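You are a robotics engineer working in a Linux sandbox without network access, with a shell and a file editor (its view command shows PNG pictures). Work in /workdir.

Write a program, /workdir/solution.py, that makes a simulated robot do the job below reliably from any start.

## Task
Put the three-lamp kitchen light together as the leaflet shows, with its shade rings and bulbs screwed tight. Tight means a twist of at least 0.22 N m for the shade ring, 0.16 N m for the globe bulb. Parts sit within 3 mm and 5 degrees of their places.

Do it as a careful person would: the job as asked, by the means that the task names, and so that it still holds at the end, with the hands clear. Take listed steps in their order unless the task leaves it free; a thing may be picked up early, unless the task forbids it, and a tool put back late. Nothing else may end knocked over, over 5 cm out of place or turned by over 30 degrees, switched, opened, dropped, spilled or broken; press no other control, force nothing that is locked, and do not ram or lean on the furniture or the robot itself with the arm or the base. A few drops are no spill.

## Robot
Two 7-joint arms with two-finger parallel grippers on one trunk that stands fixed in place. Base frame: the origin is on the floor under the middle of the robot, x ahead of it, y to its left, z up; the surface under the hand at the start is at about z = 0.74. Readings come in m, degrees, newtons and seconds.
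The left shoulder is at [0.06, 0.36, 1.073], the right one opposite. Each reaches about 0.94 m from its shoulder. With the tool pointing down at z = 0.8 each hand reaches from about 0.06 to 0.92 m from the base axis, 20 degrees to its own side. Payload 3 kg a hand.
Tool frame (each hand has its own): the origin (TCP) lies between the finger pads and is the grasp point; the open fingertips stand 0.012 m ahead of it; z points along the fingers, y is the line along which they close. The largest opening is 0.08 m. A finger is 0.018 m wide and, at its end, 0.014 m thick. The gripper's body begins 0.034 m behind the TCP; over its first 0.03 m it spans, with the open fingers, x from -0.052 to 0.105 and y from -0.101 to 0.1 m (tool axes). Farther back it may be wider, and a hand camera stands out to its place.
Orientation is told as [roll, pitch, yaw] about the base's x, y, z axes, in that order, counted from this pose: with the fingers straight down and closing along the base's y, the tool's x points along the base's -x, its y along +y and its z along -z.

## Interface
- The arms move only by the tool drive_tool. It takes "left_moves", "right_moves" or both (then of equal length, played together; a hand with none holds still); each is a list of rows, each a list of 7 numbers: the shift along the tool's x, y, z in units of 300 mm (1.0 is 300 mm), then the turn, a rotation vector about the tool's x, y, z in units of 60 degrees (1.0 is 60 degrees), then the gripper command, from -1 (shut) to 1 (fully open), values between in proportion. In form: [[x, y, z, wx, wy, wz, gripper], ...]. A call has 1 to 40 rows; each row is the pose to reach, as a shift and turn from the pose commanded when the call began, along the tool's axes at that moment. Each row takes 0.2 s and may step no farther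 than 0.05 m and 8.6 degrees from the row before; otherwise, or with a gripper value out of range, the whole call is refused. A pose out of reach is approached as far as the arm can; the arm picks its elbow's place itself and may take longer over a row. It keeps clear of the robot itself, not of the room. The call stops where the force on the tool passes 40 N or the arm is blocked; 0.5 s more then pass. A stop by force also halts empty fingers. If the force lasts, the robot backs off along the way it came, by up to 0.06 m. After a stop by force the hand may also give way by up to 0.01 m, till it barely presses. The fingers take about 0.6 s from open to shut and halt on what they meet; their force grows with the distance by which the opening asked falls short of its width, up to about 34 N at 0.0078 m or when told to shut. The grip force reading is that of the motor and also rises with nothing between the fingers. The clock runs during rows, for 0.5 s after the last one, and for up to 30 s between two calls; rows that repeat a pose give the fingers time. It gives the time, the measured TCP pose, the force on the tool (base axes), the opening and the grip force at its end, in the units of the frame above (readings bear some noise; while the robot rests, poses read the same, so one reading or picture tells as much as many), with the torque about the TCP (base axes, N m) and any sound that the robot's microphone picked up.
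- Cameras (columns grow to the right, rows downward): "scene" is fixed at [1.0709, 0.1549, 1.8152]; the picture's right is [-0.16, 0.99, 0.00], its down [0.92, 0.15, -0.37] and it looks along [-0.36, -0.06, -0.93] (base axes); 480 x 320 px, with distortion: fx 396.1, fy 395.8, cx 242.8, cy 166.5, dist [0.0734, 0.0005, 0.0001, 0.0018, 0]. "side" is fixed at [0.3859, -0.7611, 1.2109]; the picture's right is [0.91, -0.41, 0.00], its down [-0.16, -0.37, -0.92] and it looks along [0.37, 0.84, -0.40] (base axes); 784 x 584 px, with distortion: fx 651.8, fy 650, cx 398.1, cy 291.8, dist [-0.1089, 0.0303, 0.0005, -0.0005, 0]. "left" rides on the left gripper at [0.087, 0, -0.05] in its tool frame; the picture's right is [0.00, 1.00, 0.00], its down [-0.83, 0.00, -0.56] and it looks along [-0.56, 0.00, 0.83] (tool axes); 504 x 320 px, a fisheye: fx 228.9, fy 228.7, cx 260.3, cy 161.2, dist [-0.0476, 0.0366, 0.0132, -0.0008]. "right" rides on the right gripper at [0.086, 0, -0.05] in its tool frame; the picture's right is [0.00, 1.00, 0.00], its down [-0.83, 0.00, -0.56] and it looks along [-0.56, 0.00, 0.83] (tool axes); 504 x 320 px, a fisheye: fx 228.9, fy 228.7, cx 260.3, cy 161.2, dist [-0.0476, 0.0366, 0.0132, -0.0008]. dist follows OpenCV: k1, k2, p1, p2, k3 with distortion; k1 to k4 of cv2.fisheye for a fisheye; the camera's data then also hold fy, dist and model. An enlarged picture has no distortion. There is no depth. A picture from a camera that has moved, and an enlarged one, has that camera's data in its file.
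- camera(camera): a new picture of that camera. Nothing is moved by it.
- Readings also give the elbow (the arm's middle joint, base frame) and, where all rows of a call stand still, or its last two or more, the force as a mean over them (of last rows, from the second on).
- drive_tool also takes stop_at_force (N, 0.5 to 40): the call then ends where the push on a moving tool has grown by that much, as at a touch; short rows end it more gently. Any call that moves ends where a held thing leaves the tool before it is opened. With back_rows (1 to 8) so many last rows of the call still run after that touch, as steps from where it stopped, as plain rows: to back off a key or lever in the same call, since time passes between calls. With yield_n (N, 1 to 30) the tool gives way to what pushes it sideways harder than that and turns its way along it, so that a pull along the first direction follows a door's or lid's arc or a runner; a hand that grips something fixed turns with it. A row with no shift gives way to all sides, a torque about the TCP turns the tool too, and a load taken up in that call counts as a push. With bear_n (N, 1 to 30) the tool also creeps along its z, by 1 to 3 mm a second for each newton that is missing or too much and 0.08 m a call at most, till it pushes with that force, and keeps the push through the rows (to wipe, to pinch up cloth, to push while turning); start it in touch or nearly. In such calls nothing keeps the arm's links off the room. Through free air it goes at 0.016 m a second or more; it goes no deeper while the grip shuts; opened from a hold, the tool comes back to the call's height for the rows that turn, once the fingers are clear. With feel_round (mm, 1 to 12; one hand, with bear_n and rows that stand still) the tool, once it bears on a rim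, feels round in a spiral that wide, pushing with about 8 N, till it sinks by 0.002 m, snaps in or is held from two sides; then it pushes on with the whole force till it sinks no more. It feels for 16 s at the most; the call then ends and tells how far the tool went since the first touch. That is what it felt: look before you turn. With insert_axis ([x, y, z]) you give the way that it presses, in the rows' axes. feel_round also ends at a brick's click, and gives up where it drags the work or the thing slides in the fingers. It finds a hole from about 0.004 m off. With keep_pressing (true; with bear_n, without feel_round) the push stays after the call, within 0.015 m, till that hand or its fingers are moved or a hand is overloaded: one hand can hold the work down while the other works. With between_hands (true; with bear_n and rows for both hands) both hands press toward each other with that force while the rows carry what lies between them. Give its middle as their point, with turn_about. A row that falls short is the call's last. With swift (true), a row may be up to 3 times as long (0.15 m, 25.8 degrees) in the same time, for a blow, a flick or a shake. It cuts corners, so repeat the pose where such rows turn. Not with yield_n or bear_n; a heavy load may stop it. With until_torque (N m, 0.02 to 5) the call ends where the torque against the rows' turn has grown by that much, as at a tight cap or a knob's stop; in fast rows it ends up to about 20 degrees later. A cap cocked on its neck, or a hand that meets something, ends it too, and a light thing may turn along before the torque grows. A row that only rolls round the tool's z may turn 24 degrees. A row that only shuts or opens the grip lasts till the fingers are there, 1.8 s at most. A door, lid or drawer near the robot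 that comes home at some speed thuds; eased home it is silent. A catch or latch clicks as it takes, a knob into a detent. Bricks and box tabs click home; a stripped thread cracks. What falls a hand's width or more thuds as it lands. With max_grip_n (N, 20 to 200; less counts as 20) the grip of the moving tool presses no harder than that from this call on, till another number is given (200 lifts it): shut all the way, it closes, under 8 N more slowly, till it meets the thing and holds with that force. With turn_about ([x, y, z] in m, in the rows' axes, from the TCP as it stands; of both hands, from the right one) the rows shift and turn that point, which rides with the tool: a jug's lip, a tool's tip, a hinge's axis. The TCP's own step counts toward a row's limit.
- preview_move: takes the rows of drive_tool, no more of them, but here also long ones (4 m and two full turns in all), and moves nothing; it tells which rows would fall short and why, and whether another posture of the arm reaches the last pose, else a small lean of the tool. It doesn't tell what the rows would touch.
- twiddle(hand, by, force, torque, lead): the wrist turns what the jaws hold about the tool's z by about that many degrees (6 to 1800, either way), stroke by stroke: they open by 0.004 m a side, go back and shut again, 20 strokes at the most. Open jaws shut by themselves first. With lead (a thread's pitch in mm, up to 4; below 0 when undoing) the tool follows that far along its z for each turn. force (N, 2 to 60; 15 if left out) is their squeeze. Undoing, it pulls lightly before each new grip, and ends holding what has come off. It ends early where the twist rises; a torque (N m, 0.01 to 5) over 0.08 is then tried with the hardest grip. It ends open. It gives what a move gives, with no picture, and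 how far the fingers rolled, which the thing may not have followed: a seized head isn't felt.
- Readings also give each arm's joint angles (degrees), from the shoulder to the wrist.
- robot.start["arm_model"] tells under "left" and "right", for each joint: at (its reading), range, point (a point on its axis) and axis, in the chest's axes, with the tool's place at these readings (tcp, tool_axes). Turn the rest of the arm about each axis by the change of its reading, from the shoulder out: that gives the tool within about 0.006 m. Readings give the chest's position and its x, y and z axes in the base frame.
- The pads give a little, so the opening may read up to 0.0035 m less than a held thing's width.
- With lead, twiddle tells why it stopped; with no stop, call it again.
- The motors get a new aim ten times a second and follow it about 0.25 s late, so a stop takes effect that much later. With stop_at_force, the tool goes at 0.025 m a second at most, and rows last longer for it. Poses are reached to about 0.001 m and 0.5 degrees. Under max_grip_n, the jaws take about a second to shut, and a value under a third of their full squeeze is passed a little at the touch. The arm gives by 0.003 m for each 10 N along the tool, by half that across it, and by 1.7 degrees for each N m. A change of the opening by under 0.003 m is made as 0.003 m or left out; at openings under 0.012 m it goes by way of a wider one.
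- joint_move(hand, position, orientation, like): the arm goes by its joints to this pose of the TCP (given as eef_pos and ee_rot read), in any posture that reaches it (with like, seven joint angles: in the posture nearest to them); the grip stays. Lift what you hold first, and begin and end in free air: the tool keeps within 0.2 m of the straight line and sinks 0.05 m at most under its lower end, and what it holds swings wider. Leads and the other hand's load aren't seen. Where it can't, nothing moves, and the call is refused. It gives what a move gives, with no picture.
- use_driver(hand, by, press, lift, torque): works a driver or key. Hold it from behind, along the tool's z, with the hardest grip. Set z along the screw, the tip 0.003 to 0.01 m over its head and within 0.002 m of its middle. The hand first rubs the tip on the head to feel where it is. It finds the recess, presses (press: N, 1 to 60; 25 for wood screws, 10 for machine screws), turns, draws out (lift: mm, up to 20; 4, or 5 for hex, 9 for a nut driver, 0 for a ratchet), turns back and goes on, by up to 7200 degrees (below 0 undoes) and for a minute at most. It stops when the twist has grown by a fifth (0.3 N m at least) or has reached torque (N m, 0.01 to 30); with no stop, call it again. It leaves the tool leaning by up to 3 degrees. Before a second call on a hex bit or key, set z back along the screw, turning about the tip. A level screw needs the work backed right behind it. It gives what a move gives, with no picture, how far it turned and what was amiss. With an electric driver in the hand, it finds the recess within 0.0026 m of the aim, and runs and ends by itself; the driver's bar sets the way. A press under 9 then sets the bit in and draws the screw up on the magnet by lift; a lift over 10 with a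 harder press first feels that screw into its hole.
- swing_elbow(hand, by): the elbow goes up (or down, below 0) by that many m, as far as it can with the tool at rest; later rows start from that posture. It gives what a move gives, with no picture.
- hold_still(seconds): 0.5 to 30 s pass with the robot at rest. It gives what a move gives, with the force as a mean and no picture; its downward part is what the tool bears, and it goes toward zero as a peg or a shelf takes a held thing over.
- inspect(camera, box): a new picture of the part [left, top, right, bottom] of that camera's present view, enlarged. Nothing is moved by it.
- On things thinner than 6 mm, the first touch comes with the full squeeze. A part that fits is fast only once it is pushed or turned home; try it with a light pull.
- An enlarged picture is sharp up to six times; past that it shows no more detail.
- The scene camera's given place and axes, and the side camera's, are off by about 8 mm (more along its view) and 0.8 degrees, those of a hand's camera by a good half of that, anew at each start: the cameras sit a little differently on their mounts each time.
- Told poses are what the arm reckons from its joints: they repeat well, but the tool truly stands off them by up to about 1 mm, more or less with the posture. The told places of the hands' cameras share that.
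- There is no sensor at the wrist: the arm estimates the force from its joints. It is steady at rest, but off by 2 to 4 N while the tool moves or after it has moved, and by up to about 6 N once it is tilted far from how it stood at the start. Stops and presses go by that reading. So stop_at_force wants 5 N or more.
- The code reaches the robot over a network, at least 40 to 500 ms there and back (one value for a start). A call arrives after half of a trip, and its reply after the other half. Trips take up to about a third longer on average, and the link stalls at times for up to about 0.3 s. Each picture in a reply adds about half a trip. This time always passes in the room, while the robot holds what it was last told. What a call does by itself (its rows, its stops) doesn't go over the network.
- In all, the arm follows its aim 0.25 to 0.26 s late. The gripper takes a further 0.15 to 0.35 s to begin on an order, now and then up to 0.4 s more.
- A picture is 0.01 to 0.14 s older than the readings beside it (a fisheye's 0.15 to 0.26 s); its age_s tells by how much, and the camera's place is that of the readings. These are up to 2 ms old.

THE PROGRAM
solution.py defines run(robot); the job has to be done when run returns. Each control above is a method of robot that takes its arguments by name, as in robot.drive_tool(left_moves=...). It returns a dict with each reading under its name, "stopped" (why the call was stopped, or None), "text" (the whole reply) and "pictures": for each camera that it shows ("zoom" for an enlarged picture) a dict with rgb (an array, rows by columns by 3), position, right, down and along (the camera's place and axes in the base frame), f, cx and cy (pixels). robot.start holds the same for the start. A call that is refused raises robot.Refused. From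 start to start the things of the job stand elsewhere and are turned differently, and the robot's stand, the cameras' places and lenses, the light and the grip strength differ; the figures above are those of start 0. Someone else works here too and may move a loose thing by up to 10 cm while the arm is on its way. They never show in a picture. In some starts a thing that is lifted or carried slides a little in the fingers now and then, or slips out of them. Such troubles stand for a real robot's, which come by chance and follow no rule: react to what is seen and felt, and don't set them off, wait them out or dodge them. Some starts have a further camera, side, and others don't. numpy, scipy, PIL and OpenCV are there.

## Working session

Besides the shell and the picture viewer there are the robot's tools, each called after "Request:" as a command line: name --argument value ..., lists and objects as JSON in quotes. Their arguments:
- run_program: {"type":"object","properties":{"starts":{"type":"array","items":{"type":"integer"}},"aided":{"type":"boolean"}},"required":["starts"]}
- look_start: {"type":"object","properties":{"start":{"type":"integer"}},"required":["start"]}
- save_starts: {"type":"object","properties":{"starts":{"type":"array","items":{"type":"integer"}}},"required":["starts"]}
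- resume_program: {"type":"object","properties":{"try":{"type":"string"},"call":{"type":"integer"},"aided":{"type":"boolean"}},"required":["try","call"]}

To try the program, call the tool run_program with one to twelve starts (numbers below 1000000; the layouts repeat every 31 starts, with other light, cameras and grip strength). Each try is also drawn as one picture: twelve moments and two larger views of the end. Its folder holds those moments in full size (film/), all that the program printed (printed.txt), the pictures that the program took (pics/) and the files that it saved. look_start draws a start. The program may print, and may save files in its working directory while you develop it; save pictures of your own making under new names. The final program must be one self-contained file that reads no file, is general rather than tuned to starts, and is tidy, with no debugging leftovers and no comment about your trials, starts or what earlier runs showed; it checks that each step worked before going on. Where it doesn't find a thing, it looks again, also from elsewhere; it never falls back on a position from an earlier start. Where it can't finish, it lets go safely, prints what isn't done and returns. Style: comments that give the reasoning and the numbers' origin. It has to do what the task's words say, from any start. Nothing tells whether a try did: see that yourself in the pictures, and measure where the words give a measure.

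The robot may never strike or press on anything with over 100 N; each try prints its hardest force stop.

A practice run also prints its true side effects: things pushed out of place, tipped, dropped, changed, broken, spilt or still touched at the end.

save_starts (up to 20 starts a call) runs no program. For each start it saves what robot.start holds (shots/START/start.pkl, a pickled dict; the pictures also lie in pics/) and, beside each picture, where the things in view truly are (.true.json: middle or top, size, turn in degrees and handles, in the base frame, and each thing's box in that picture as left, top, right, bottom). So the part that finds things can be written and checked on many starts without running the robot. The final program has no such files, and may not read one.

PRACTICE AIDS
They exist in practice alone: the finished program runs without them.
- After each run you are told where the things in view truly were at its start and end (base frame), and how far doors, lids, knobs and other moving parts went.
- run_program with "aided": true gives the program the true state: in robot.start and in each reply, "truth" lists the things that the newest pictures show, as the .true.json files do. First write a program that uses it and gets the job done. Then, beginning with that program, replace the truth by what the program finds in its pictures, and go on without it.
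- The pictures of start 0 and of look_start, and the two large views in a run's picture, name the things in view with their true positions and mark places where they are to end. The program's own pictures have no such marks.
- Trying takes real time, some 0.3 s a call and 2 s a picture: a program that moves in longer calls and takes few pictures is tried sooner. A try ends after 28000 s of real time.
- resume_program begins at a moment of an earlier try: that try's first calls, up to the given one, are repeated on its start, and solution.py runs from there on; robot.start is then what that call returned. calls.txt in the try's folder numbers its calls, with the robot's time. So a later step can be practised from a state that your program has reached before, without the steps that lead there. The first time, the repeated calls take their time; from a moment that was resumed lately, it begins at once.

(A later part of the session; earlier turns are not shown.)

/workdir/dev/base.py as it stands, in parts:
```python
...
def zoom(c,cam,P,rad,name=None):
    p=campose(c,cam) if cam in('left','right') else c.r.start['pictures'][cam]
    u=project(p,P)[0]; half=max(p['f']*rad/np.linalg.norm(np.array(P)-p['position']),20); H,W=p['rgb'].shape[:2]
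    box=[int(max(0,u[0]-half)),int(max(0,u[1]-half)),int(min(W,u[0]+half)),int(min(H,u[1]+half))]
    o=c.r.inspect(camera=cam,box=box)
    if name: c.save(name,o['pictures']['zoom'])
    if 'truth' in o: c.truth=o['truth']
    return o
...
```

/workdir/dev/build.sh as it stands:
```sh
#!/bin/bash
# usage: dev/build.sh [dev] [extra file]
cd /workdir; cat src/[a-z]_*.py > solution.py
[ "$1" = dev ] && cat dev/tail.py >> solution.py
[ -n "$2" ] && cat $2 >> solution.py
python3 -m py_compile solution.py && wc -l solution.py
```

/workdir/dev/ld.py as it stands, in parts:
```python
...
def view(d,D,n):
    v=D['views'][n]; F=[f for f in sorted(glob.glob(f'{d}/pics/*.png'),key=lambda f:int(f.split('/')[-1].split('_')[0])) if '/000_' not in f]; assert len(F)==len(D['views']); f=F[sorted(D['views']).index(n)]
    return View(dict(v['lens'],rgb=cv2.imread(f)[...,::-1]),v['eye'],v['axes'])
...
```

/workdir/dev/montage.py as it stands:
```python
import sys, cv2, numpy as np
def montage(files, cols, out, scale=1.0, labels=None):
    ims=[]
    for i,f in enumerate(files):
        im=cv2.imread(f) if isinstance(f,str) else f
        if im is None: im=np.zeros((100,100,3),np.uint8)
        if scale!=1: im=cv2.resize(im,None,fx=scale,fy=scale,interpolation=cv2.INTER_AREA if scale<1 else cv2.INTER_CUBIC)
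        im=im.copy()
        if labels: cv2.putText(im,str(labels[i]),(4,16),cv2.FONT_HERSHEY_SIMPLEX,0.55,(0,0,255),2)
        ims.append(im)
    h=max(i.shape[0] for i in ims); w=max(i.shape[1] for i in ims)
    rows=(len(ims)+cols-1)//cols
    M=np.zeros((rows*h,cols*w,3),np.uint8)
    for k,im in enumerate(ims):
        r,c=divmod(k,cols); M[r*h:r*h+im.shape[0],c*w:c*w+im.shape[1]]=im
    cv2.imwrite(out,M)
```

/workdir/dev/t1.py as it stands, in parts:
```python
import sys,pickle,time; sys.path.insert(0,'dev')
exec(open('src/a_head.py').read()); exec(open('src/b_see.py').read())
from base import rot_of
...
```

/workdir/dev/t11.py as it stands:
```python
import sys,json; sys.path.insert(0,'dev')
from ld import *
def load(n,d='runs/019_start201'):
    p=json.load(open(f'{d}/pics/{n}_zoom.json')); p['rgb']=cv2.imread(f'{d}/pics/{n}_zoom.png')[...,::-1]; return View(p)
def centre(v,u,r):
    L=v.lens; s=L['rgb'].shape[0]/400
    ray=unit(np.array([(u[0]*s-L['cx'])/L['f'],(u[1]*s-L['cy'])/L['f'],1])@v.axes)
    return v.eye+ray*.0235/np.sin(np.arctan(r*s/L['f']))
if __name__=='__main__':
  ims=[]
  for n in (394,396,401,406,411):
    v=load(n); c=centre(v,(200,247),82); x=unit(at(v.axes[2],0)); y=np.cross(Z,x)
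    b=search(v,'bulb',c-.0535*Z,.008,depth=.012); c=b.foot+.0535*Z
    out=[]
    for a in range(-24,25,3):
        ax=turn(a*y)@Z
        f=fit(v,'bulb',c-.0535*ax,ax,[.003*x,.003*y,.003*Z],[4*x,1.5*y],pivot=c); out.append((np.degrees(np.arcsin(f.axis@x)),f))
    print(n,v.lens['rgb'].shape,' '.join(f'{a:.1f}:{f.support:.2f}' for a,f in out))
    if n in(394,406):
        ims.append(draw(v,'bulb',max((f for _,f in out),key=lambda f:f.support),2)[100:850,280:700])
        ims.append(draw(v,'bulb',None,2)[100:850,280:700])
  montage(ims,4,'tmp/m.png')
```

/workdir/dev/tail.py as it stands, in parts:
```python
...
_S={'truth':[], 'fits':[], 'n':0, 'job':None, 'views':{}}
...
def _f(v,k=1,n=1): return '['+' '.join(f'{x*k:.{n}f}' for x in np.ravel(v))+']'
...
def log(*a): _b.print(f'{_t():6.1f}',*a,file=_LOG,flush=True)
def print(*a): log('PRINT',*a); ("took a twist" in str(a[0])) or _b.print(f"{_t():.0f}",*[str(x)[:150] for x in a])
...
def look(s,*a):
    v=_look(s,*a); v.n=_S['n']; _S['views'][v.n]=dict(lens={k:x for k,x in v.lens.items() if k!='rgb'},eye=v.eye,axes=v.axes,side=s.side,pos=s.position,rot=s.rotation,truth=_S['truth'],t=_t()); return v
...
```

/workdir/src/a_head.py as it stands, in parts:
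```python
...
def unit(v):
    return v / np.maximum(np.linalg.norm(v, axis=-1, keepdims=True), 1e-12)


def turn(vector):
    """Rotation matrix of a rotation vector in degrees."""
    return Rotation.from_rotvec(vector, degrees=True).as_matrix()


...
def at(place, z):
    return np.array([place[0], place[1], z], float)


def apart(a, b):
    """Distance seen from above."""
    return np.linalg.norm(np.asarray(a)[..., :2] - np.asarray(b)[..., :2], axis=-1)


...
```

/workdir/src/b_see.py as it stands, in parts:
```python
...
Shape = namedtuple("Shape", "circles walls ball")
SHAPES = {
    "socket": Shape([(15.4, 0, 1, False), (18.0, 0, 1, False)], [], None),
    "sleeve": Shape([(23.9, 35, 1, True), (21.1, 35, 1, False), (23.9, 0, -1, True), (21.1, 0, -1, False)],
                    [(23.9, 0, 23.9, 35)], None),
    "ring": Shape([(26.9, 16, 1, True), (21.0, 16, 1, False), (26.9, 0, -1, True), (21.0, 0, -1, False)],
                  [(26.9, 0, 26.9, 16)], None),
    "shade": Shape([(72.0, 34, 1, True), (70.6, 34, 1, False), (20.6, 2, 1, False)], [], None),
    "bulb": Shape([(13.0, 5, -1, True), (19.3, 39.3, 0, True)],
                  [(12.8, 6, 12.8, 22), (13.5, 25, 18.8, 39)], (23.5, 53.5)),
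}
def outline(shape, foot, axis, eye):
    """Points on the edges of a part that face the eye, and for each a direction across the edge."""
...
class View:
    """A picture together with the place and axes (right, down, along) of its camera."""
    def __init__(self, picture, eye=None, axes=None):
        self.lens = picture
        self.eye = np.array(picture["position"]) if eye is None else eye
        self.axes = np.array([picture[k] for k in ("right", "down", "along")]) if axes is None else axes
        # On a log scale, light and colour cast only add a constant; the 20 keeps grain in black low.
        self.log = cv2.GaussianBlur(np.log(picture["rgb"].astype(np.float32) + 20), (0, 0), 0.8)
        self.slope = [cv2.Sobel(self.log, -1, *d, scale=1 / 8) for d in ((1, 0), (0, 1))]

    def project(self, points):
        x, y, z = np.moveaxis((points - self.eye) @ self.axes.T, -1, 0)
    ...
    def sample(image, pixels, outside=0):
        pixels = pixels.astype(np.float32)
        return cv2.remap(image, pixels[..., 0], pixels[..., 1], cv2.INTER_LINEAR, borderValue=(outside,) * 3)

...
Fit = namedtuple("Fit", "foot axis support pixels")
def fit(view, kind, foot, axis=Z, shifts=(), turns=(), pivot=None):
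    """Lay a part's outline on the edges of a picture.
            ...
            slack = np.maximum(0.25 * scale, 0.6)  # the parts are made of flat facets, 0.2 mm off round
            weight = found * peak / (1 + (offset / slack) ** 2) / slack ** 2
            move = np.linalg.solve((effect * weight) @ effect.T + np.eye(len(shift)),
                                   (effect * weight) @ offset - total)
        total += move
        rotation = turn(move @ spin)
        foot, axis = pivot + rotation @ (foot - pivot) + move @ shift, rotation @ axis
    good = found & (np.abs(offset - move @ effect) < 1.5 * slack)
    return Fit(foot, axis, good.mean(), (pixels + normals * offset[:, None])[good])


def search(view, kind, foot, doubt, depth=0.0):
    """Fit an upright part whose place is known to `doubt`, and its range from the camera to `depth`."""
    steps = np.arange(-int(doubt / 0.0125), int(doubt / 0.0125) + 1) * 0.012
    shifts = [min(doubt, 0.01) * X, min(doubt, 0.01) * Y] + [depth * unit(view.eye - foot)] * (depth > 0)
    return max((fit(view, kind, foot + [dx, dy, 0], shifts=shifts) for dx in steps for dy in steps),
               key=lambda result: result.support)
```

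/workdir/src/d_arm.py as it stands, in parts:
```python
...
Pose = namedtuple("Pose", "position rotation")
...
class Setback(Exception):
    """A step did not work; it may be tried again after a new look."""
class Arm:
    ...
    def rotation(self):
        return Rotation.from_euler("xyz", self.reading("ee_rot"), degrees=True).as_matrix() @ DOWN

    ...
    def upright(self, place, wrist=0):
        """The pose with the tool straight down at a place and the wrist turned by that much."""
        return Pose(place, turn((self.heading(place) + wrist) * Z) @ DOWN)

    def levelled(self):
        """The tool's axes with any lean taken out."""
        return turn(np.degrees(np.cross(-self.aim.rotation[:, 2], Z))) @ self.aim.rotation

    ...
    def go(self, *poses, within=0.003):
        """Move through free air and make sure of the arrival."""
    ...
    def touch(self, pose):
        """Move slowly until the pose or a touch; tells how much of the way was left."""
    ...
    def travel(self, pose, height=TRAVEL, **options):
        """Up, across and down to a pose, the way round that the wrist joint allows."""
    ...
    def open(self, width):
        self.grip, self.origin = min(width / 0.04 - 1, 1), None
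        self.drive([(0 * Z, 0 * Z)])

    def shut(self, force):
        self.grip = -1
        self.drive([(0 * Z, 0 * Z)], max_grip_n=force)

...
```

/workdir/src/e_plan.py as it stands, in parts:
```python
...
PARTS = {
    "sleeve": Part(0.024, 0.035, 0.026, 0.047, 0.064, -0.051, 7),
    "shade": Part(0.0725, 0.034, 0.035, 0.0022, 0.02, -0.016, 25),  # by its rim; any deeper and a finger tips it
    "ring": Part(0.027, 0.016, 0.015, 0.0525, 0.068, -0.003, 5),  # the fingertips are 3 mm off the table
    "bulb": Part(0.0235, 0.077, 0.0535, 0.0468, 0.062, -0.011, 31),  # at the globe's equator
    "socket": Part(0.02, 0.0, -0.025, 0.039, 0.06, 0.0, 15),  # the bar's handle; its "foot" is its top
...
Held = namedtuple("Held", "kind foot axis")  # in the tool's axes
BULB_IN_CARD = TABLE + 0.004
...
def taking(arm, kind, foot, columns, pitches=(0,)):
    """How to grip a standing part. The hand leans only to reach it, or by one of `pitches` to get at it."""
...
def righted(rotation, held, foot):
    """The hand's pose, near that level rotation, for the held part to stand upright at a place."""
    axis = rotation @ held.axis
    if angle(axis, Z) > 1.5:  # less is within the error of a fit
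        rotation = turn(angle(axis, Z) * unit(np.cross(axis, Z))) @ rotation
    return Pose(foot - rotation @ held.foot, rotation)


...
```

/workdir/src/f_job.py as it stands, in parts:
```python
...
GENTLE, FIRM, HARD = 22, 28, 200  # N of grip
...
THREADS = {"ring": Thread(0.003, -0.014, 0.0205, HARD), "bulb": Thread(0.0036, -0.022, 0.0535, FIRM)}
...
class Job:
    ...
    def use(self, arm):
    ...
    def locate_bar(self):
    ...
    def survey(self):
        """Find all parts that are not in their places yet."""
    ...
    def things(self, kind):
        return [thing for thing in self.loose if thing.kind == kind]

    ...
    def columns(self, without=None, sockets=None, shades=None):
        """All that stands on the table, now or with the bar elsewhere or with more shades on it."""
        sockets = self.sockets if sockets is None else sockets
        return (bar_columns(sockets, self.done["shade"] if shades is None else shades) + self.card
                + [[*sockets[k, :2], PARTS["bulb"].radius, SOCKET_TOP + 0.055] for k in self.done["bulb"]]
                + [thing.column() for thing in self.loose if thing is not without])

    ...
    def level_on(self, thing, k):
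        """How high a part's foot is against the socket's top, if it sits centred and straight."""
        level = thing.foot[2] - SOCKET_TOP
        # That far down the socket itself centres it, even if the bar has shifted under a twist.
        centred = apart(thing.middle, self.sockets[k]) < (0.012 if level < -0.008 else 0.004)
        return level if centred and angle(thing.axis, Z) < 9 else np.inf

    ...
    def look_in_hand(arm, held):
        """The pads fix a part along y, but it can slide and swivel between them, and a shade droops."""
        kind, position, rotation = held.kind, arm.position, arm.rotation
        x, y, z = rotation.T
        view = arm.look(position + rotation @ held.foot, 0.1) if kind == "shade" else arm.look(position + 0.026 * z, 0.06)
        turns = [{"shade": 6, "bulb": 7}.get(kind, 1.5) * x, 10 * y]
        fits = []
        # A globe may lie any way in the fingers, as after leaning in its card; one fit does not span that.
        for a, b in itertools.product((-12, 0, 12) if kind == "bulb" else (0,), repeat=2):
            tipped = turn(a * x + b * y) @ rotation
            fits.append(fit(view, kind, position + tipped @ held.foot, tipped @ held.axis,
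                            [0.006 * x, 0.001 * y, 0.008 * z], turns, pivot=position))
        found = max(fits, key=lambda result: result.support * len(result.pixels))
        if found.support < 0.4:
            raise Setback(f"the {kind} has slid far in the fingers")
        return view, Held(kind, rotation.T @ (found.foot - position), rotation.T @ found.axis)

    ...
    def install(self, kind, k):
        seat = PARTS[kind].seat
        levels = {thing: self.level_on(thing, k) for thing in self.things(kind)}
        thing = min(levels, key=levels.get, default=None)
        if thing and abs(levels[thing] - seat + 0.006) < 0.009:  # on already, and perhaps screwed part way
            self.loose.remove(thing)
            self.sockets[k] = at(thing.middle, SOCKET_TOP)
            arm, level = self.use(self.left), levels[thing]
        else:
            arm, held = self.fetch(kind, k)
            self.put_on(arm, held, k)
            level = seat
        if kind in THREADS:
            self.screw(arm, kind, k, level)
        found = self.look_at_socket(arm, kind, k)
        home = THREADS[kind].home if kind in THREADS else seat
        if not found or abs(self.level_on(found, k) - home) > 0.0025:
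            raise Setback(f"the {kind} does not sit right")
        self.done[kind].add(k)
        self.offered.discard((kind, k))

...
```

View /workdir/tmp/m.png

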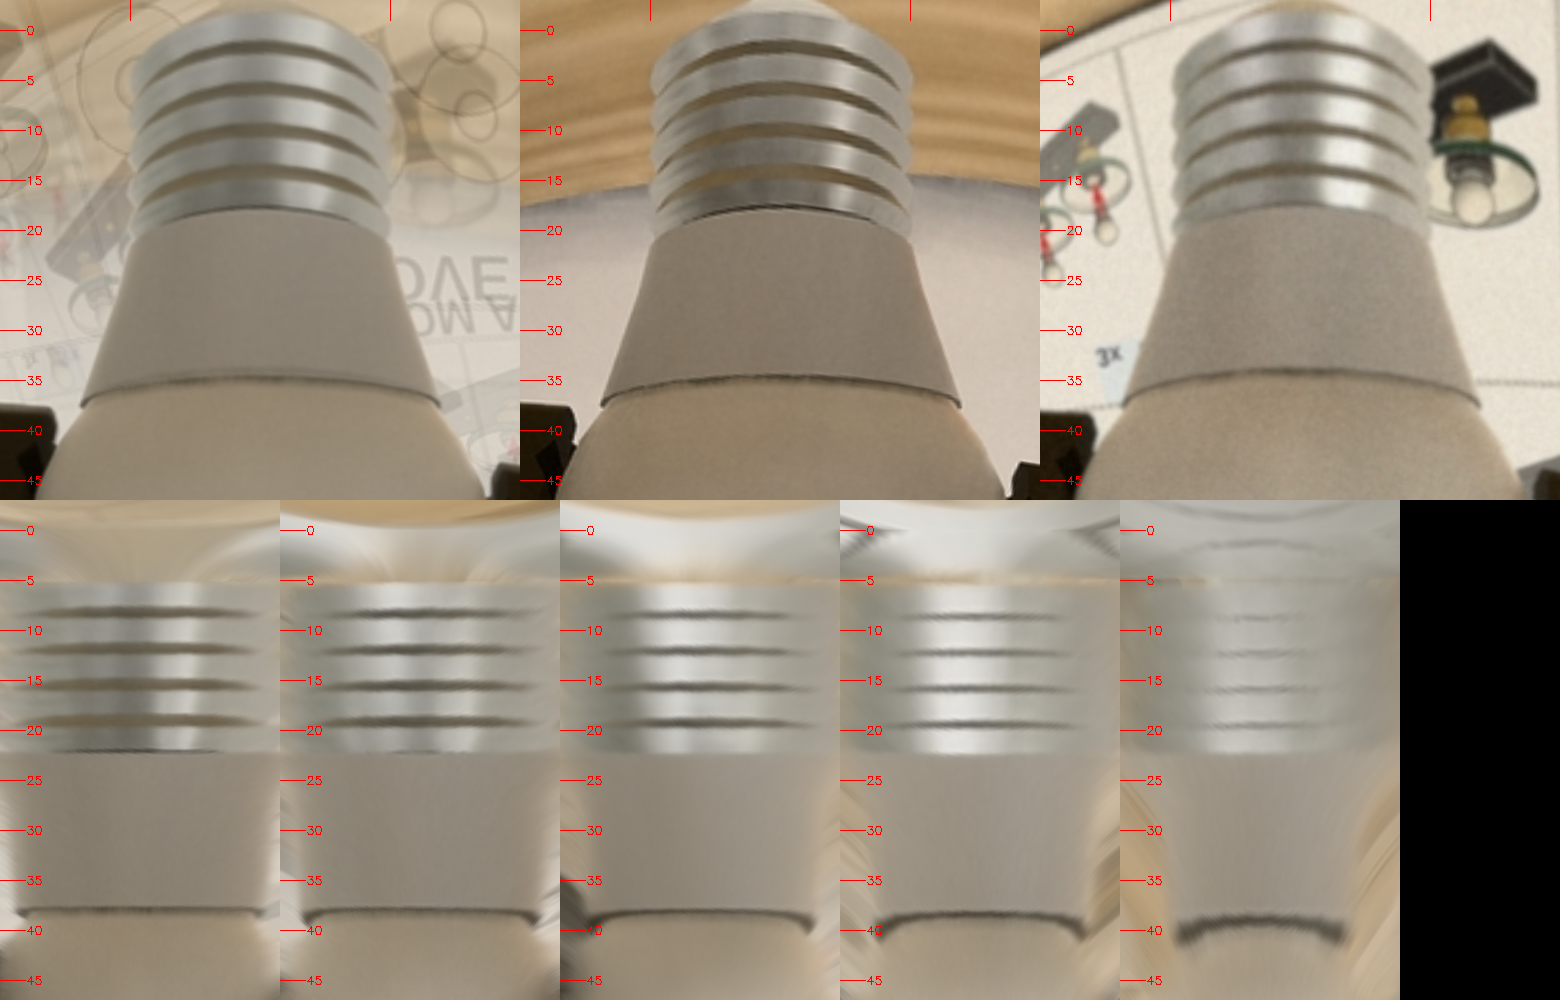

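```bash
cd /workdir; cat > dev/t14.py <<'E'
import sys; sys.path.insert(0,'dev')
from ld import *
from multiprocessing import Pool
B=pickle.load(open('tmp/bulbs.pkl','rb'))
W=[(12.8, 6, 12.8, 22), (13.3, 24, 17.8, 37)]; ball=(23.5,53.5)
V={'old':SHAPES['bulb'],
 'A':Shape([(13.0,5.2,-1,True),(18.1,37.5,0,True)],W,ball),
 'B':Shape([(13.0,5.2,-1,True),(12.8,22.2,0,True),(18.1,37.5,0,True)],W,ball),
 'C':Shape([(13.0,5.2,-1,True),(12.8,22.2,0,True),(18.1,37.5,0,True),(17.6,37.9,0,True)],W,ball),
 'D':Shape([(13.0,5.2,-1,True),(12.8,22.2,0,True),(17.6,37.9,0,True)],W,ball),
}
class A: pass
def one(job):
    name,i,seed=job; b=B[i]; SHAPES['bulb']=V[name]; rng=np.random.default_rng(seed*100+i)
    a=A(); a.position,a.rotation=b['pos'],b['rot']; v=View(b['lens'],b['eye'],b['axes']); a.look=lambda *k:v
    T=turn(np.r_[rng.uniform(-1,1,2)*[6,12],0]*(seed>0)); sh=rng.uniform(-1,1,3)*[.003,.0005,.004]*(seed>0)
    held=Held('bulb',T@b['rot'].T@(b['foot']-b['pos'])+sh,T@b['rot'].T@b['axis'])
    try: _,h=Job.look_in_hand(a,held)
    except Setback: return [99,99,99,99]
    e=np.degrees(h.axis-b['rot'].T@b['axis']); lean=np.degrees(np.arcsin(b['axis']@b['rot'][:,0]))
    return [lean,e[0]/np.cos(np.radians(lean)),e[1],fit(v,'bulb',b['pos']+b['rot']@h.foot,b['rot']@h.axis,[.0002*X]).support]
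if __name__=='__main__':
  with Pool(6) as p:
    for name in (sys.argv[1:] or V):
        R=np.array(p.map(one,[(name,i,s) for i in range(len(B)) for s in range(4)]))
        print(name,'fails',(R[:,0]>90).sum(),'sup',R[:,3].mean().round(2),R[:,3].min().round(2),' | '.join(f"{l}: {R[m,1].mean():.1f}±{R[m,1].std():.1f} max {np.abs(R[m,1]).max():.1f}" for l in(12,0,-12,-17.5,-24,-30) for m in [np.abs(R[:,0]-l)<2]),'y',R[:,2].std().round(2))
E
time python3 dev/t14.py
```

```text
old fails 0 sup 0.78 0.6 12: 0.4±0.0 max 0.4 | 0: 0.4±3.5 max 19.6 | -12: 0.6±0.3 max 1.6 | -17.5: 1.8±1.7 max 7.4 | -24: 2.1±1.2 max 7.4 | -30: 3.4±2.4 max 8.3 y 0.68
A fails 0 sup 0.85 0.65 12: 0.2±0.0 max 0.2 | 0: 2.1±8.1 max 31.8 | -12: -0.1±0.3 max 1.4 | -17.5: -0.0±0.2 max 0.6 | -24: -0.0±0.2 max 0.5 | -30: -0.1±0.3 max 1.2 y 1.05
B fails 0 sup 0.82 0.63 12: 0.2±0.0 max 0.2 | 0: -0.2±0.2 max 0.8 | -12: -0.2±0.3 max 1.2 | -17.5: -0.1±0.2 max 0.5 | -24: -0.0±0.2 max 0.3 | -30: -0.1±0.2 max 0.7 y 0.36
C fails 0 sup 0.76 0.65 12: 0.3±0.0 max 0.3 | 0: -0.3±0.1 max 0.6 | -12: -0.1±0.2 max 0.6 | -17.5: 0.1±0.2 max 1.2 | -24: 0.3±0.3 max 0.8 | -30: 0.1±0.6 max 1.3 y 0.36
D fails 0 sup 0.81 0.69 12: 0.3±0.0 max 0.4 | 0: -0.2±0.2 max 0.4 | -12: 0.5±0.4 max 1.3 | -17.5: 0.9±0.3 max 1.3 | -24: 1.1±0.3 max 1.5 | -30: 0.6±0.8 max 1.5 y 0.37
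real	5m20.685s
user	10m5.716s
sys	0m22.328s
```

```bash
cd /workdir; python3 - <<'E'
p='src/b_see.py'; s=open(p).read()
s=s.replace('''    "bulb": Shape([(13.0, 5, -1, True), (19.3, 39.3, 0, True)],
                  [(12.8, 6, 12.8, 22), (13.5, 25, 18.8, 39)], (23.5, 53.5)),''','''    "bulb": Shape([(13.0, 5.2, -1, True), (12.8, 22.2, 0, True), (18.1, 37.5, 0, True)],
                  [(12.8, 6, 12.8, 22), (13.3, 24, 17.8, 37)], (23.5, 53.5)),''')
s=s.replace('''        self.slope = [cv2.Sobel(self.log, -1, *d, scale=1 / 8) for d in ((1, 0), (0, 1))]
''','''        self.slope = [cv2.Sobel(self.log, -1, *d, scale=1 / 8) for d in ((1, 0), (0, 1))]
        self.glare = (cv2.erode(picture["rgb"].min(2), np.ones((5, 5))) > 235).astype(np.float32)
''')
s=s.replace('''    return Fit(foot, axis, good.mean(), (pixels + normals * offset[:, None])[good])''','''    # Where white on white is overexposed no edge can be asked for; that excuses up to half of the outline.
    excused = min(np.mean(~good & (view.sample(view.glare, pixels[None])[0] > 0.5)), 0.5)
    return Fit(foot, axis, good.mean() / (1 - excused), (pixels + normals * offset[:, None])[good])''')
open(p,'w').write(s)
E
dev/build.sh; cat > dev/t15.py <<'E'
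import sys; sys.path.insert(0,'dev')
from t11 import *
from multiprocessing import Pool
OLD=Shape([(13.0, 5, -1, True), (19.3, 39.3, 0, True)],[(12.8, 6, 12.8, 22), (13.5, 25, 18.8, 39)], (23.5, 53.5)); NEW=SHAPES['bulb']
def mid(v,z):
    L=v.lens; h,w=L['rgb'].shape[:2]; ray=np.array([(w/2-L['cx'])/L['f'],(h/2-L['cy'])/L['f'],1])@v.axes
    return v.eye+ray*(z-v.eye[2])/ray[2]
def one(d):
    calls=[l.split() for l in open(d+'/calls.txt')]
    F=sorted([int(f.split('/')[-1].split('_')[0]) for f in glob.glob(d+'/pics/*zoom.png')])[-10:]
    out=[]
    for n in F:
        v=load(n,d)
        if v.eye[2]<.915: what,z='card',.744+.046
        elif v.eye[2]>.996: what,z='sock',.845-.011+.046
        else: continue
        p=mid(v,z)-(.046 if what=='card' else .057)*Z
        r=[]
        for S in (OLD,NEW):
            SHAPES['bulb']=S; r.append(search(v,'bulb',p,.012,depth=.02))
        L=dict(v.lens); L['rgb']=np.clip(L['rgb']*(300/np.percentile(L['rgb'].mean(2),60) if what=='sock' else 1.45),0,255).astype(np.uint8); w=View(L)
        g=fit(w,'bulb',r[1].foot+[.002,-.002,.003],Z,[.005*X,.005*Y,.005*Z],[4*X,4*Y],r[1].foot+.046*Z)
        out.append(f'{what} {r[0].support:.2f}>{r[1].support:.2f}/{g.support:.2f}({(g.foot-r[1].foot)[2]*1e3:.1f})')
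    return d[-3:]+' '+' '.join(out)
if __name__=='__main__':
    for l in Pool(3).imap(one,[d for d in sorted(glob.glob('runs/019*')) if '210' not in d]): print(l)
E
python3 dev/t15.py; python3 dev/t11.py
```

```text
1158 solution.py
200 card 0.70>0.68/0.72(0.1) sock 0.70>0.63/0.56(2.0) card 0.60>0.54/0.64(0.2) sock 0.74>0.68/0.54(2.2) card 0.71>0.66/0.65(0.1) sock 0.77>0.70/0.63(0.9)
201 sock 0.16>0.15/0.36(-1.5) sock 0.23>0.23/0.22(0.4) sock 0.30>0.24/0.53(1.2) card 0.13>0.18/0.18(3.8) sock 0.34>0.35/0.58(-1.2) card 0.22>0.19/0.22(1.6) sock 0.26>0.33/0.46(-0.8) card 0.24>0.24/0.22(0.2) sock 0.24>0.31/0.50(-0.1) card 0.24>0.22/0.23(0.4)
202 card 0.70>0.66/0.79(0.1) sock 0.69>0.68/0.67(2.2) card 0.68>0.66/0.68(-0.2) sock 0.71>0.71/0.72(2.2) card 0.71>0.67/0.76(0.1) sock 0.72>0.61/0.72(2.7)
203 card 0.59>0.56/0.64(0.0) sock 0.73>0.67/0.55(2.0) card 0.54>0.65/0.65(0.1) sock 0.72>0.69/0.56(1.4) card 0.66>0.63/0.65(0.3) sock 0.76>0.68/0.55(1.3)
204 card 0.58>0.59/0.66(0.2) sock 0.82>0.68/0.62(2.0) card 0.62>0.64/0.59(0.1) sock 0.64>0.59/0.60(3.0) card 0.70>0.60/0.69(0.1) sock 0.80>0.67/0.67(1.2)
205 card 0.66>0.57/0.66(0.3) sock 0.78>0.70/0.58(2.0) card 0.65>0.68/0.70(-0.1) sock 0.76>0.72/0.63(-0.5) card 0.68>0.64/0.73(0.2) sock 0.77>0.69/0.60(1.1)
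206 card 0.72>0.68/0.75(0.2) sock 0.71>0.63/0.65(4.0) card 0.56>0.60/0.64(0.2) sock 0.67>0.61/0.69(2.1) card 0.73>0.68/0.71(-0.0) sock 0.75>0.69/0.49(2.7)
207 sock 0.78>0.70/0.60(0.8) card 0.68>0.25/0.31(0.3) sock 0.70>0.60/0.51(2.0) card 0.68>0.66/0.69(0.6) sock 0.43>0.36/0.65(1.7) sock 0.78>0.72/0.62(0.3) sock 0.76>0.63/0.49(1.9)
208 card 0.69>0.64/0.75(0.2) sock 0.73>0.61/0.62(3.6) card 0.61>0.62/0.68(0.1) sock 0.69>0.59/0.68(3.1) card 0.70>0.67/0.72(-0.0) sock 0.76>0.65/0.70(2.2)
209 sock 0.72>0.64/0.63(1.7) card 0.68>0.68/0.74(0.0) sock 0.67>0.55/0.56(0.9) card 0.65>0.64/0.73(-0.0) sock 0.71>0.63/0.70(2.7)
211 card 0.70>0.68/0.70(0.2) sock 0.73>0.67/0.62(1.7) card 0.64>0.62/0.57(0.1) sock 0.72>0.66/0.60(2.5) card 0.68>0.67/0.75(0.1) sock 0.80>0.68/0.67(2.7)
394 (504, 504, 3) -23.4:0.41 -20.7:0.33 -15.7:0.47 -15.0:0.48 -10.2:0.40 -7.7:0.58 -6.9:0.55 -3.8:0.58 0.5:0.85 0.8:0.81 2.2:0.69 4.7:0.60 9.8:0.35 13.2:0.35 15.4:0.31 19.5:0.30 24.6:0.39
396 (504, 504, 3) -23.6:0.39 -18.6:0.37 -16.5:0.40 -16.2:0.41 -11.2:0.35 -8.4:0.47 -3.1:0.41 -1.0:0.52 -0.3:0.54 3.0:0.52 7.6:0.86 7.7:0.86 8.1:0.83 11.9:0.46 16.9:0.35 19.2:0.39 22.8:0.32
401 (504, 504, 3) -23.2:0.41 -22.9:0.39 -18.0:0.37 -15.5:0.41 -11.6:0.41 -8.1:0.44 -3.8:0.44 -1.0:0.48 1.0:0.52 2.7:0.53 5.7:0.56 10.0:0.86 10.2:0.84 11.0:0.85 13.5:0.69 19.2:0.34 23.2:0.38
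406 (504, 504, 3) -24.5:0.35 -19.8:0.32 -17.0:0.41 -14.7:0.34 -11.9:0.36 -9.4:0.42 -3.3:0.45 -0.7:0.49 0.8:0.51 2.3:0.55 10.6:0.86 10.6:0.85 10.8:0.85 11.1:0.81 14.0:0.69 19.7:0.35 22.0:0.41
411 (504, 504, 3) -21.5:0.35 -20.6:0.31 -16.0:0.34 -14.0:0.34 -11.6:0.40 -6.0:0.39 -2.6:0.50 0.3:0.48 1.3:0.54 1.8:0.51 10.2:0.80 11.4:0.86 11.4:0.84 11.7:0.85 15.4:0.46 18.8:0.42 20.2:0.41
```

```bash
cd /workdir; python3 - <<'E'
p='src/b_see.py'; s=open(p).read()
s=s.replace('''    "bulb": Shape([(13.0, 5.2, -1, True), (12.8, 22.2, 0, True), (18.1, 37.5, 0, True)],
                  [(12.8, 6, 12.8, 22), (13.3, 24, 17.8, 37)], (23.5, 53.5)),''','''    "bulb": Shape([(18.1, 37.5, 0, True)], [(13.3, 24, 17.8, 37)], (23.5, 53.5)),  # a card or socket hides the cap
    "held bulb": Shape([(13.0, 5.2, -1, True), (12.8, 22.2, 0, True), (18.1, 37.5, 0, True)],
                       [(12.8, 6, 12.8, 22), (13.3, 24, 17.8, 37)], (23.5, 53.5)),''')
s=s.replace('''        self.glare = (cv2.erode(picture["rgb"].min(2), np.ones((5, 5))) > 235).astype(np.float32)
''','')
s=s.replace('''    # Where white on white is overexposed no edge can be asked for; that excuses up to half of the outline.
    excused = min(np.mean(~good & (view.sample(view.glare, pixels[None])[0] > 0.5)), 0.5)
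    return Fit(foot, axis, good.mean() / (1 - excused), (pixels + normals * offset[:, None])[good])''','''    return Fit(foot, axis, good.mean(), (pixels + normals * offset[:, None])[good])''')
open(p,'w').write(s)
p='src/f_job.py'; s=open(p).read()
s=s.replace('''            fits.append(fit(view, kind, position + tipped @ held.foot, tipped @ held.axis,
                            [0.006 * x, 0.001 * y, 0.008 * z], turns, pivot=position))''','''            fits.append(fit(view, "held bulb" if kind == "bulb" else kind, position + tipped @ held.foot,
                            tipped @ held.axis, [0.006 * x, 0.001 * y, 0.008 * z], turns, pivot=position))''')
open(p,'w').write(s)
E
dev/build.sh; sed -i 's/if v.eye\[2\]<.915/if v.eye[2]<.93/' dev/t15.py; python3 dev/t15.py
```

```text
1156 solution.py
200 card 0.70>0.97/0.98(0.1) sock 0.70>0.92/0.38(1.8) card 0.60>0.73/0.72(0.1) sock 0.74>0.88/0.38(1.1) card 0.71>0.95/0.84(0.2) sock 0.77>0.96/0.38(0.3)
201 sock 0.16>0.28/0.10(4.1) sock 0.23>0.21/0.17(-0.2) sock 0.30>0.17/0.25(1.4) card 0.13>0.30/0.27(-0.6) sock 0.34>0.29/0.33(-1.0) card 0.22>0.32/0.40(1.4) sock 0.26>0.25/0.23(-2.8) card 0.24>0.30/0.34(0.3) sock 0.24>0.17/0.19(1.5) card 0.24>0.32/0.36(0.9)
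202 card 0.70>0.95/0.98(0.1) sock 0.69>0.90/0.38(0.9) card 0.68>0.74/0.84(0.0) sock 0.71>0.90/0.38(1.3) card 0.71>0.96/0.90(0.3) sock 0.72>0.85/0.38(1.2)
203 card 0.59>0.80/0.78(0.1) sock 0.73>1.00/0.35(1.1) card 0.54>0.89/0.81(0.1) sock 0.72>0.94/0.38(1.2) card 0.66>0.95/0.98(0.4) sock 0.68>0.83/0.46(0.4)
204 card 0.58>0.83/0.84(0.2) sock 0.82>0.98/0.40(1.1) card 0.62>0.81/0.85(0.3) sock 0.64>0.79/0.33(1.5) card 0.70>0.95/0.85(0.1) sock 0.79>0.98/0.35(0.2)
205 card 0.66>0.93/0.92(0.1) sock 0.78>0.94/0.43(0.6) card 0.65>0.77/0.85(0.0) sock 0.76>0.86/0.41(0.5) card 0.68>0.97/0.98(0.2) sock 0.77>0.94/0.42(0.9)
206 card 0.72>0.96/0.97(0.2) sock 0.71>0.96/0.35(1.8) card 0.56>0.88/0.83(0.2) sock 0.67>0.88/0.38(1.6) card 0.73>0.97/0.98(0.1) sock 0.75>0.94/0.40(0.5)
207 sock 0.78>0.96/0.36(0.7) card 0.68>0.77/0.90(-0.0) sock 0.70>0.88/0.35(0.2) card 0.68>0.96/0.88(0.6) sock 0.29>0.33/0.29(1.6) sock 0.78>1.00/0.50(0.0) sock 0.76>0.94/0.35(0.1)
208 card 0.69>0.96/1.00(0.2) sock 0.73>0.96/0.35(1.2) card 0.61>0.93/0.88(0.2) sock 0.69>0.92/0.35(1.4) card 0.70>0.96/0.95(0.1) sock 0.76>0.98/0.38(0.7)
209 sock 0.72>0.86/0.45(0.6) card 0.68>0.97/0.95(0.2) sock 0.62>0.80/0.32(0.5) card 0.65>0.96/0.98(0.1) sock 0.71>0.96/0.40(0.5)
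211 card 0.70>0.97/0.92(0.3) sock 0.73>0.90/0.38(0.6) card 0.64>0.74/0.89(0.2) sock 0.72>0.94/0.43(1.1) card 0.68>0.97/0.98(0.2) sock 0.80>0.98/0.38(1.0)
```

```bash
cd /workdir; python3 - <<'E'
p='src/f_job.py'; s=open(p).read()
s=s.replace('''        if not found or abs(self.level_on(found, k) - home) > 0.0025:
            raise Setback(f"the {kind} does not sit right")
''','''        # The fingers have felt a screwed part in its place, and glare can hide a globe before its shade.
        if abs(self.level_on(found, k) - home) > 0.0025 if found else kind not in THREADS:
            raise Setback(f"the {kind} does not sit right")
''')
open(p,'w').write(s)
E
cat > dev/x_lean.py <<'E'

def _assemble(s):
    s.locate_bar(); s.survey(); arm=s.use(s.right)
    part=PARTS['shade']; th=min(s.things('shade'),key=lambda t:t.foot[1])
    for lean in (14,25,38):
        try:
            R=arm.upright(th.foot,90).rotation; place=th.foot+part.grasp*Z-arm.outward*part.radius*R[:,1]
            R=turn(lean*unit(np.cross(place-arm.shoulder,Z)))@R
            back=0.04*R[:,2]/R[2,2]; arm.grip=part.gape/0.04-1
            arm.travel(Pose(place+back,R))
            f=search(arm.look(th.middle,0.1),'shade',th.foot,0.012); place=place+f.foot-th.foot; th.foot=f.foot
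            arm.go(Pose(place+back,R)); log('REST',arm.touch(Pose(place,R))); 
            arm.look(th.middle,0.1); T=lambda:min([t for t in _S['truth'] if t['name']=='barn shade'],key=lambda t:t['centre'][1])
            log('SHADE before',lean,T()); arm.shut(HARD); arm.look(th.middle,0.1); log('SHADE shut',lean,T())
            arm.go(Pose(place+0.06*Z,R)); arm.look(th.middle+0.06*Z,0.1); log('SHADE up',lean,T(),arm.width)
            arm.go(Pose(place+0.02*Z,R)); arm.touch(Pose(place,R)); arm.open(part.gape); arm.go(Pose(place+back,R))
            th.foot=search(arm.look(th.middle,0.1),'shade',th.foot,0.024).foot
        except Setback as e:
            print(lean,e); arm.open(0.03)
    part=PARTS['bulb']
    def card():
        arm.robot.camera(camera='scene'); return [t for t in _S['truth'] if 'card' in t['name']][0]
    for n in range(8):
        c=card(); a=np.radians(c['yaw']); u=np.array([np.cos(a),np.sin(a),0]); w=np.cross(Z,u); end=(1,-1)[n%2]
        if c['tilt']>3: break
        hole=at(c['centre'],BULB_IN_CARD)+0.065*end*u; d=[end*u,-end*u,w,end*u,end*u,-w,end*u+w,end*u][n]; d=unit(d)
        try:
            th=min(s.things('bulb'),key=lambda t:apart(t.foot,hole)); th.foot=hole
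            pose=taking(arm,'bulb',hole,s.columns(th)).pose; arm.grip=part.gape/0.04-1
            arm.travel(Pose(pose.position+0.05*Z,pose.rotation)); arm.go(pose); arm.shut(GENTLE)
            T=turn(14*np.cross(Z,d)); pivot=hole+0.01*Z
            arm.go(Pose(pivot+T@(pose.position-pivot),T@pose.rotation)); arm.open(part.gape)
            arm.go(Pose(arm.position+0.05*Z,arm.rotation)); arm.travel(Pose(pose.position+0.053*Z,pose.rotation))
            view=arm.look(th.middle,0.0485); f=search(view,'bulb',hole,0.012)
            g=fit(view,'bulb',f.foot,Z,[0.002*X,0.002*Y],[15*X,15*Y],f.foot+part.grasp*Z)
            t=min([t for t in _S['truth'] if t['name']=='globe bulb'],key=lambda t:apart(t['centre'],hole))
            pose=Pose(g.foot+part.grasp*g.axis,pose.rotation); arm.go(Pose(pose.position+0.05*Z,pose.rotation)); arm.touch(pose); arm.shut(GENTLE)
            held=Held('bulb',arm.rotation.T@(g.foot-arm.position),arm.rotation.T@g.axis)
            axial=n in(3,4,5,6)
            if axial: arm.go(Pose(arm.aim.position+0.025*g.axis,arm.aim.rotation))
            arm.go(Pose(at(arm.aim.position,0.87),arm.aim.rotation)); c2=card()
            _,h=s.look_in_hand(arm,held)
            log('LEANING',n,'axial' if axial else 'straight','true',t['tilt'],'sup',round(f.support,2),round(g.support,2),'fit',_f(g.axis[:2],57.3),'hand',_f((arm.rotation@h.axis)[:2],57.3),'card',_f(np.array(c2['centre'])-c['centre'],1e3),c2['tilt'])
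            if c2['tilt']>3: break
            a=np.radians(c2['yaw']); hole=at(c2['centre'],BULB_IN_CARD)+0.065*end*np.array([np.cos(a),np.sin(a),0])
            p=righted(arm.levelled(),h,hole); arm.go(Pose(p.position+0.03*Z,p.rotation),within=0.001); log('REST',arm.touch(p)); arm.open(part.gape)
            arm.go(Pose(p.position+0.05*Z,p.rotation))
        except Setback as e:
            print(n,e); arm.open(0.07)
Job.assemble=_assemble
E
dev/build.sh dev dev/x_lean.py
```

```text
1277 solution.py
```

Request:
run_program --starts '[202,206]' --aided true

```text
start 202: the program ran to its end; ended at 128 s after 81 calls; force stops 1, the hardest at 45 N; side effects: pendant bulb0 is still touched; picture: runs/022_start202/film.png
truly, at the start (base frame, m): three-lamp light bar middle [0.794, 0.117, 0.793], turned -94.0 degrees; brass sleeve middle [0.651, 0.336, 0.757], turned -72.0 degrees; barn shade middle [0.671, 0.515, 0.757], turned -97.0 degrees; brass sleeve middle [0.608, 0.241, 0.757], turned -83.0 degrees; barn shade middle [0.851, 0.476, 0.757], turned -94.0 degrees; brass sleeve middle [0.682, 0.211, 0.757], turned -88.0 degrees; barn shade middle [0.82, -0.293, 0.757], turned -93.0 degrees; shade ring middle [0.648, 0.112, 0.748], turned -76.0 degrees; globe bulb middle [0.674, -0.163, 0.783], turned -86.0 degrees; shade ring middle [0.604, -0.003, 0.748], turned -84.0 degrees; globe bulb middle [0.678, -0.228, 0.783], turned -86.0 degrees; shade ring middle [0.676, -0.078, 0.748], turned -89.0 degrees; globe bulb middle [0.682, -0.293, 0.783], turned -86.0 degrees; bulb holder card middle [0.678, -0.228, 0.752], turned -86.0 degrees
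truly, at the end (base frame, m): three-lamp light bar middle [0.794, 0.117, 0.793], turned -94.0 degrees; brass sleeve middle [0.651, 0.336, 0.757], turned -72.0 degrees; barn shade middle [0.671, 0.515, 0.757], turned -97.0 degrees; brass sleeve middle [0.608, 0.241, 0.757], turned -83.0 degrees; barn shade middle [0.851, 0.476, 0.757], turned -94.0 degrees; brass sleeve middle [0.682, 0.211, 0.757], turned -88.0 degrees; barn shade middle [0.82, -0.293, 0.757], turned -93.0 degrees; shade ring middle [0.648, 0.112, 0.748], turned -76.0 degrees; globe bulb middle [0.664, -0.181, 0.856], turned -82.0 degrees; shade ring middle [0.604, -0.003, 0.748], turned -84.0 degrees; globe bulb middle [0.672, -0.239, 0.783], turned -83.0 degrees; shade ring middle [0.676, -0.078, 0.748], turned -89.0 degrees; globe bulb middle [0.679, -0.311, 0.783], turned -94.0 degrees; bulb holder card middle [0.672, -0.239, 0.752], turned -82.0 degrees; leaflet middle [1.061, 0.018, 0.873], turned -86.0 degrees
75 14 the right hand has met something
81 25 the right hand has met something
87 38 the right arm was stopped: stopped in row 18 (right hand): the force on the tool passed its limit at 45 N (the readings are from after the stop); the 
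101 0 the right hand has met something
128 EXC
^^^^^^^^
                    tipped @ held.axis, [0.006 * x, 0.001 * y, 0.008 * z], turns, pivot=position))
                    ^^^^^^^^^^^^^^^^^^^^^^^^^^^^^^^^^^^^^^^^^^^^^^^^^^^^^^^^^^^^^^^^^^^^^^^^^^^^^
  File "solution.py", line 1203, in w
    if r.support>0.55 or _tb.extract_stack()[-2].name!='look_in_hand' or kind!='bulb': log(f' {tag} {kind} v{view.n} {_tb.extract_stack()[-2].name} sup {r.support:.2f} d',_f(r.foot-a[0],1e3),'ax',_f(r.axis[:2],57.3),_near(kind,r.foot,r.axis))
                                                                                                                                                                                                                        ~~~~~^^^^^^^^^^^^^^^^^^^^
  File "solution.py", line 1175, in _near
    L=[t for t in _S['truth'] if t['name']==_N[kind]]
                                            ~~^^^^^^
KeyError: 'held bulb'

start 206: the program ran to its end; ended at 141 s after 97 calls; force stops 0; side effects: pendant bulb2 is still touched; picture: runs/022_start206/film.png
truly, at the start (base frame, m): three-lamp light bar middle [0.784, 0.129, 0.793], turned -93.0 degrees; brass sleeve middle [0.629, 0.335, 0.757], turned -90.0 degrees; barn shade middle [0.662, 0.478, 0.757], turned -79.0 degrees; brass sleeve middle [0.655, 0.245, 0.757], turned -108.0 degrees; barn shade middle [0.874, 0.475, 0.757], turned -112.0 degrees; brass sleeve middle [0.631, 0.167, 0.757], turned -79.0 degrees; barn shade middle [0.844, -0.275, 0.757], turned -59.0 degrees; shade ring middle [0.608, 0.086, 0.748], turned -95.0 degrees; globe bulb middle [0.645, -0.161, 0.783], turned -106.0 degrees; shade ring middle [0.622, 0.002, 0.748], turned -97.0 degrees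; globe bulb middle [0.627, -0.224, 0.783], turned -106.0 degrees; shade ring middle [0.64, -0.075, 0.748], turned -90.0 degrees; globe bulb middle [0.609, -0.286, 0.783], turned -106.0 degrees; bulb holder card middle [0.627, -0.224, 0.752], turned -106.0 degrees
truly, at the end (base frame, m): three-lamp light bar middle [0.784, 0.129, 0.793], turned -93.0 degrees; brass sleeve middle [0.629, 0.335, 0.757], turned -90.0 degrees; barn shade middle [0.662, 0.478, 0.757], turned -79.0 degrees; brass sleeve middle [0.655, 0.245, 0.757], turned -108.0 degrees; barn shade middle [0.874, 0.475, 0.757], turned -112.0 degrees; brass sleeve middle [0.631, 0.167, 0.757], turned -79.0 degrees; barn shade middle [0.864, -0.276, 0.757], turned -65.0 degrees; shade ring middle [0.608, 0.086, 0.748], turned -95.0 degrees; globe bulb middle [0.645, -0.162, 0.783], turned -106.0 degrees; shade ring middle [0.622, 0.002, 0.748], turned -97.0 degrees; globe bulb middle [0.627, -0.225, 0.783], turned -106.0 degrees; shade ring middle [0.64, -0.075, 0.748], turned -90.0 degrees; globe bulb middle [0.608, -0.293, 0.856], turned -104.0 degrees; bulb holder card middle [0.627, -0.225, 0.752], turned -106.0 degrees
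140 EXC
^^^^^^^^
                    tipped @ held.axis, [0.006 * x, 0.001 * y, 0.008 * z], turns, pivot=position))
                    ^^^^^^^^^^^^^^^^^^^^^^^^^^^^^^^^^^^^^^^^^^^^^^^^^^^^^^^^^^^^^^^^^^^^^^^^^^^^^
  File "solution.py", line 1203, in w
    if r.support>0.55 or _tb.extract_stack()[-2].name!='look_in_hand' or kind!='bulb': log(f' {tag} {kind} v{view.n} {_tb.extract_stack()[-2].name} sup {r.support:.2f} d',_f(r.foot-a[0],1e3),'ax',_f(r.axis[:2],57.3),_near(kind,r.foot,r.axis))
                                                                                                                                                                                                                        ~~~~~^^^^^^^^^^^^^^^^^^^^
  File "solution.py", line 1175, in _near
    L=[t for t in _S['truth'] if t['name']==_N[kind]]
                                            ~~^^^^^^
KeyError: 'held bulb'
```

```bash
cd /workdir; dev/build.sh; ls -d runs/02*; grep -h "LEANING\|SHADE\|REST\|PRINT" runs/022_*/log.txt | sed "s/'name': 'barn shade', //; s/'size'.*'tilt'/tilt/" | cut -c1-170
```

```text
1157 solution.py
runs/021_start2
runs/021_start202
runs/021_start206
runs/021_start207
runs/022_start202
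runs/022_start206
  70.1 REST 0.027413418511927756
  70.1 SHADE before 14 {'centre': [0.82, -0.293, 0.757], tilt: 0, 'foot_top_z': [0.74, 0.774]}
  71.4 SHADE shut 14 {'centre': [0.82, -0.293, 0.757], tilt: 0, 'foot_top_z': [0.74, 0.774]}
  73.1 SHADE up 14 {'centre': [0.82, -0.293, 0.757], tilt: 0, 'foot_top_z': [0.74, 0.774]} 0.0
  74.8 PRINT 14 the right hand has met something
  80.9 PRINT 25 the right hand has met something
  87.0 PRINT 38 the right arm was stopped: stopped in row 18 (right hand): the force on the tool passed its limit at 45 N (the readings are from after the stop); the comm
 101.1 PRINT 0 the right hand has met something
 127.8 PRINT EXC
  71.8 REST 0.0005598645834751553
  71.8 SHADE before 14 {'centre': [0.844, -0.275, 0.757], tilt: 0, 'foot_top_z': [0.74, 0.774]}
  73.2 SHADE shut 14 {'centre': [0.844, -0.275, 0.772], tilt: 14, 'foot_top_z': [0.734, 0.811]}
  75.3 SHADE up 14 {'centre': [0.844, -0.275, 0.833], tilt: 14, 'foot_top_z': [0.794, 0.872]} 0.0035
  88.4 REST 0.0004372738498660464
  88.4 SHADE before 25 {'centre': [0.849, -0.274, 0.757], tilt: 0, 'foot_top_z': [0.74, 0.774]}
  89.7 SHADE shut 25 {'centre': [0.848, -0.275, 0.785], tilt: 24, 'foot_top_z': [0.73, 0.839]}
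  91.6 SHADE up 25 {'centre': [0.848, -0.274, 0.846], tilt: 24, 'foot_top_z': [0.791, 0.9]} 0.0039
 105.1 REST 0.0008268685095037682
 105.1 SHADE before 38 {'centre': [0.855, -0.274, 0.757], tilt: 0, 'foot_top_z': [0.74, 0.774]}
 106.2 SHADE shut 38 {'centre': [0.855, -0.273, 0.794], tilt: 36, 'foot_top_z': [0.723, 0.866]}
 108.1 SHADE up 38 {'centre': [0.854, -0.274, 0.856], tilt: 37, 'foot_top_z': [0.784, 0.928]} 0.0031
 140.5 PRINT EXC
```

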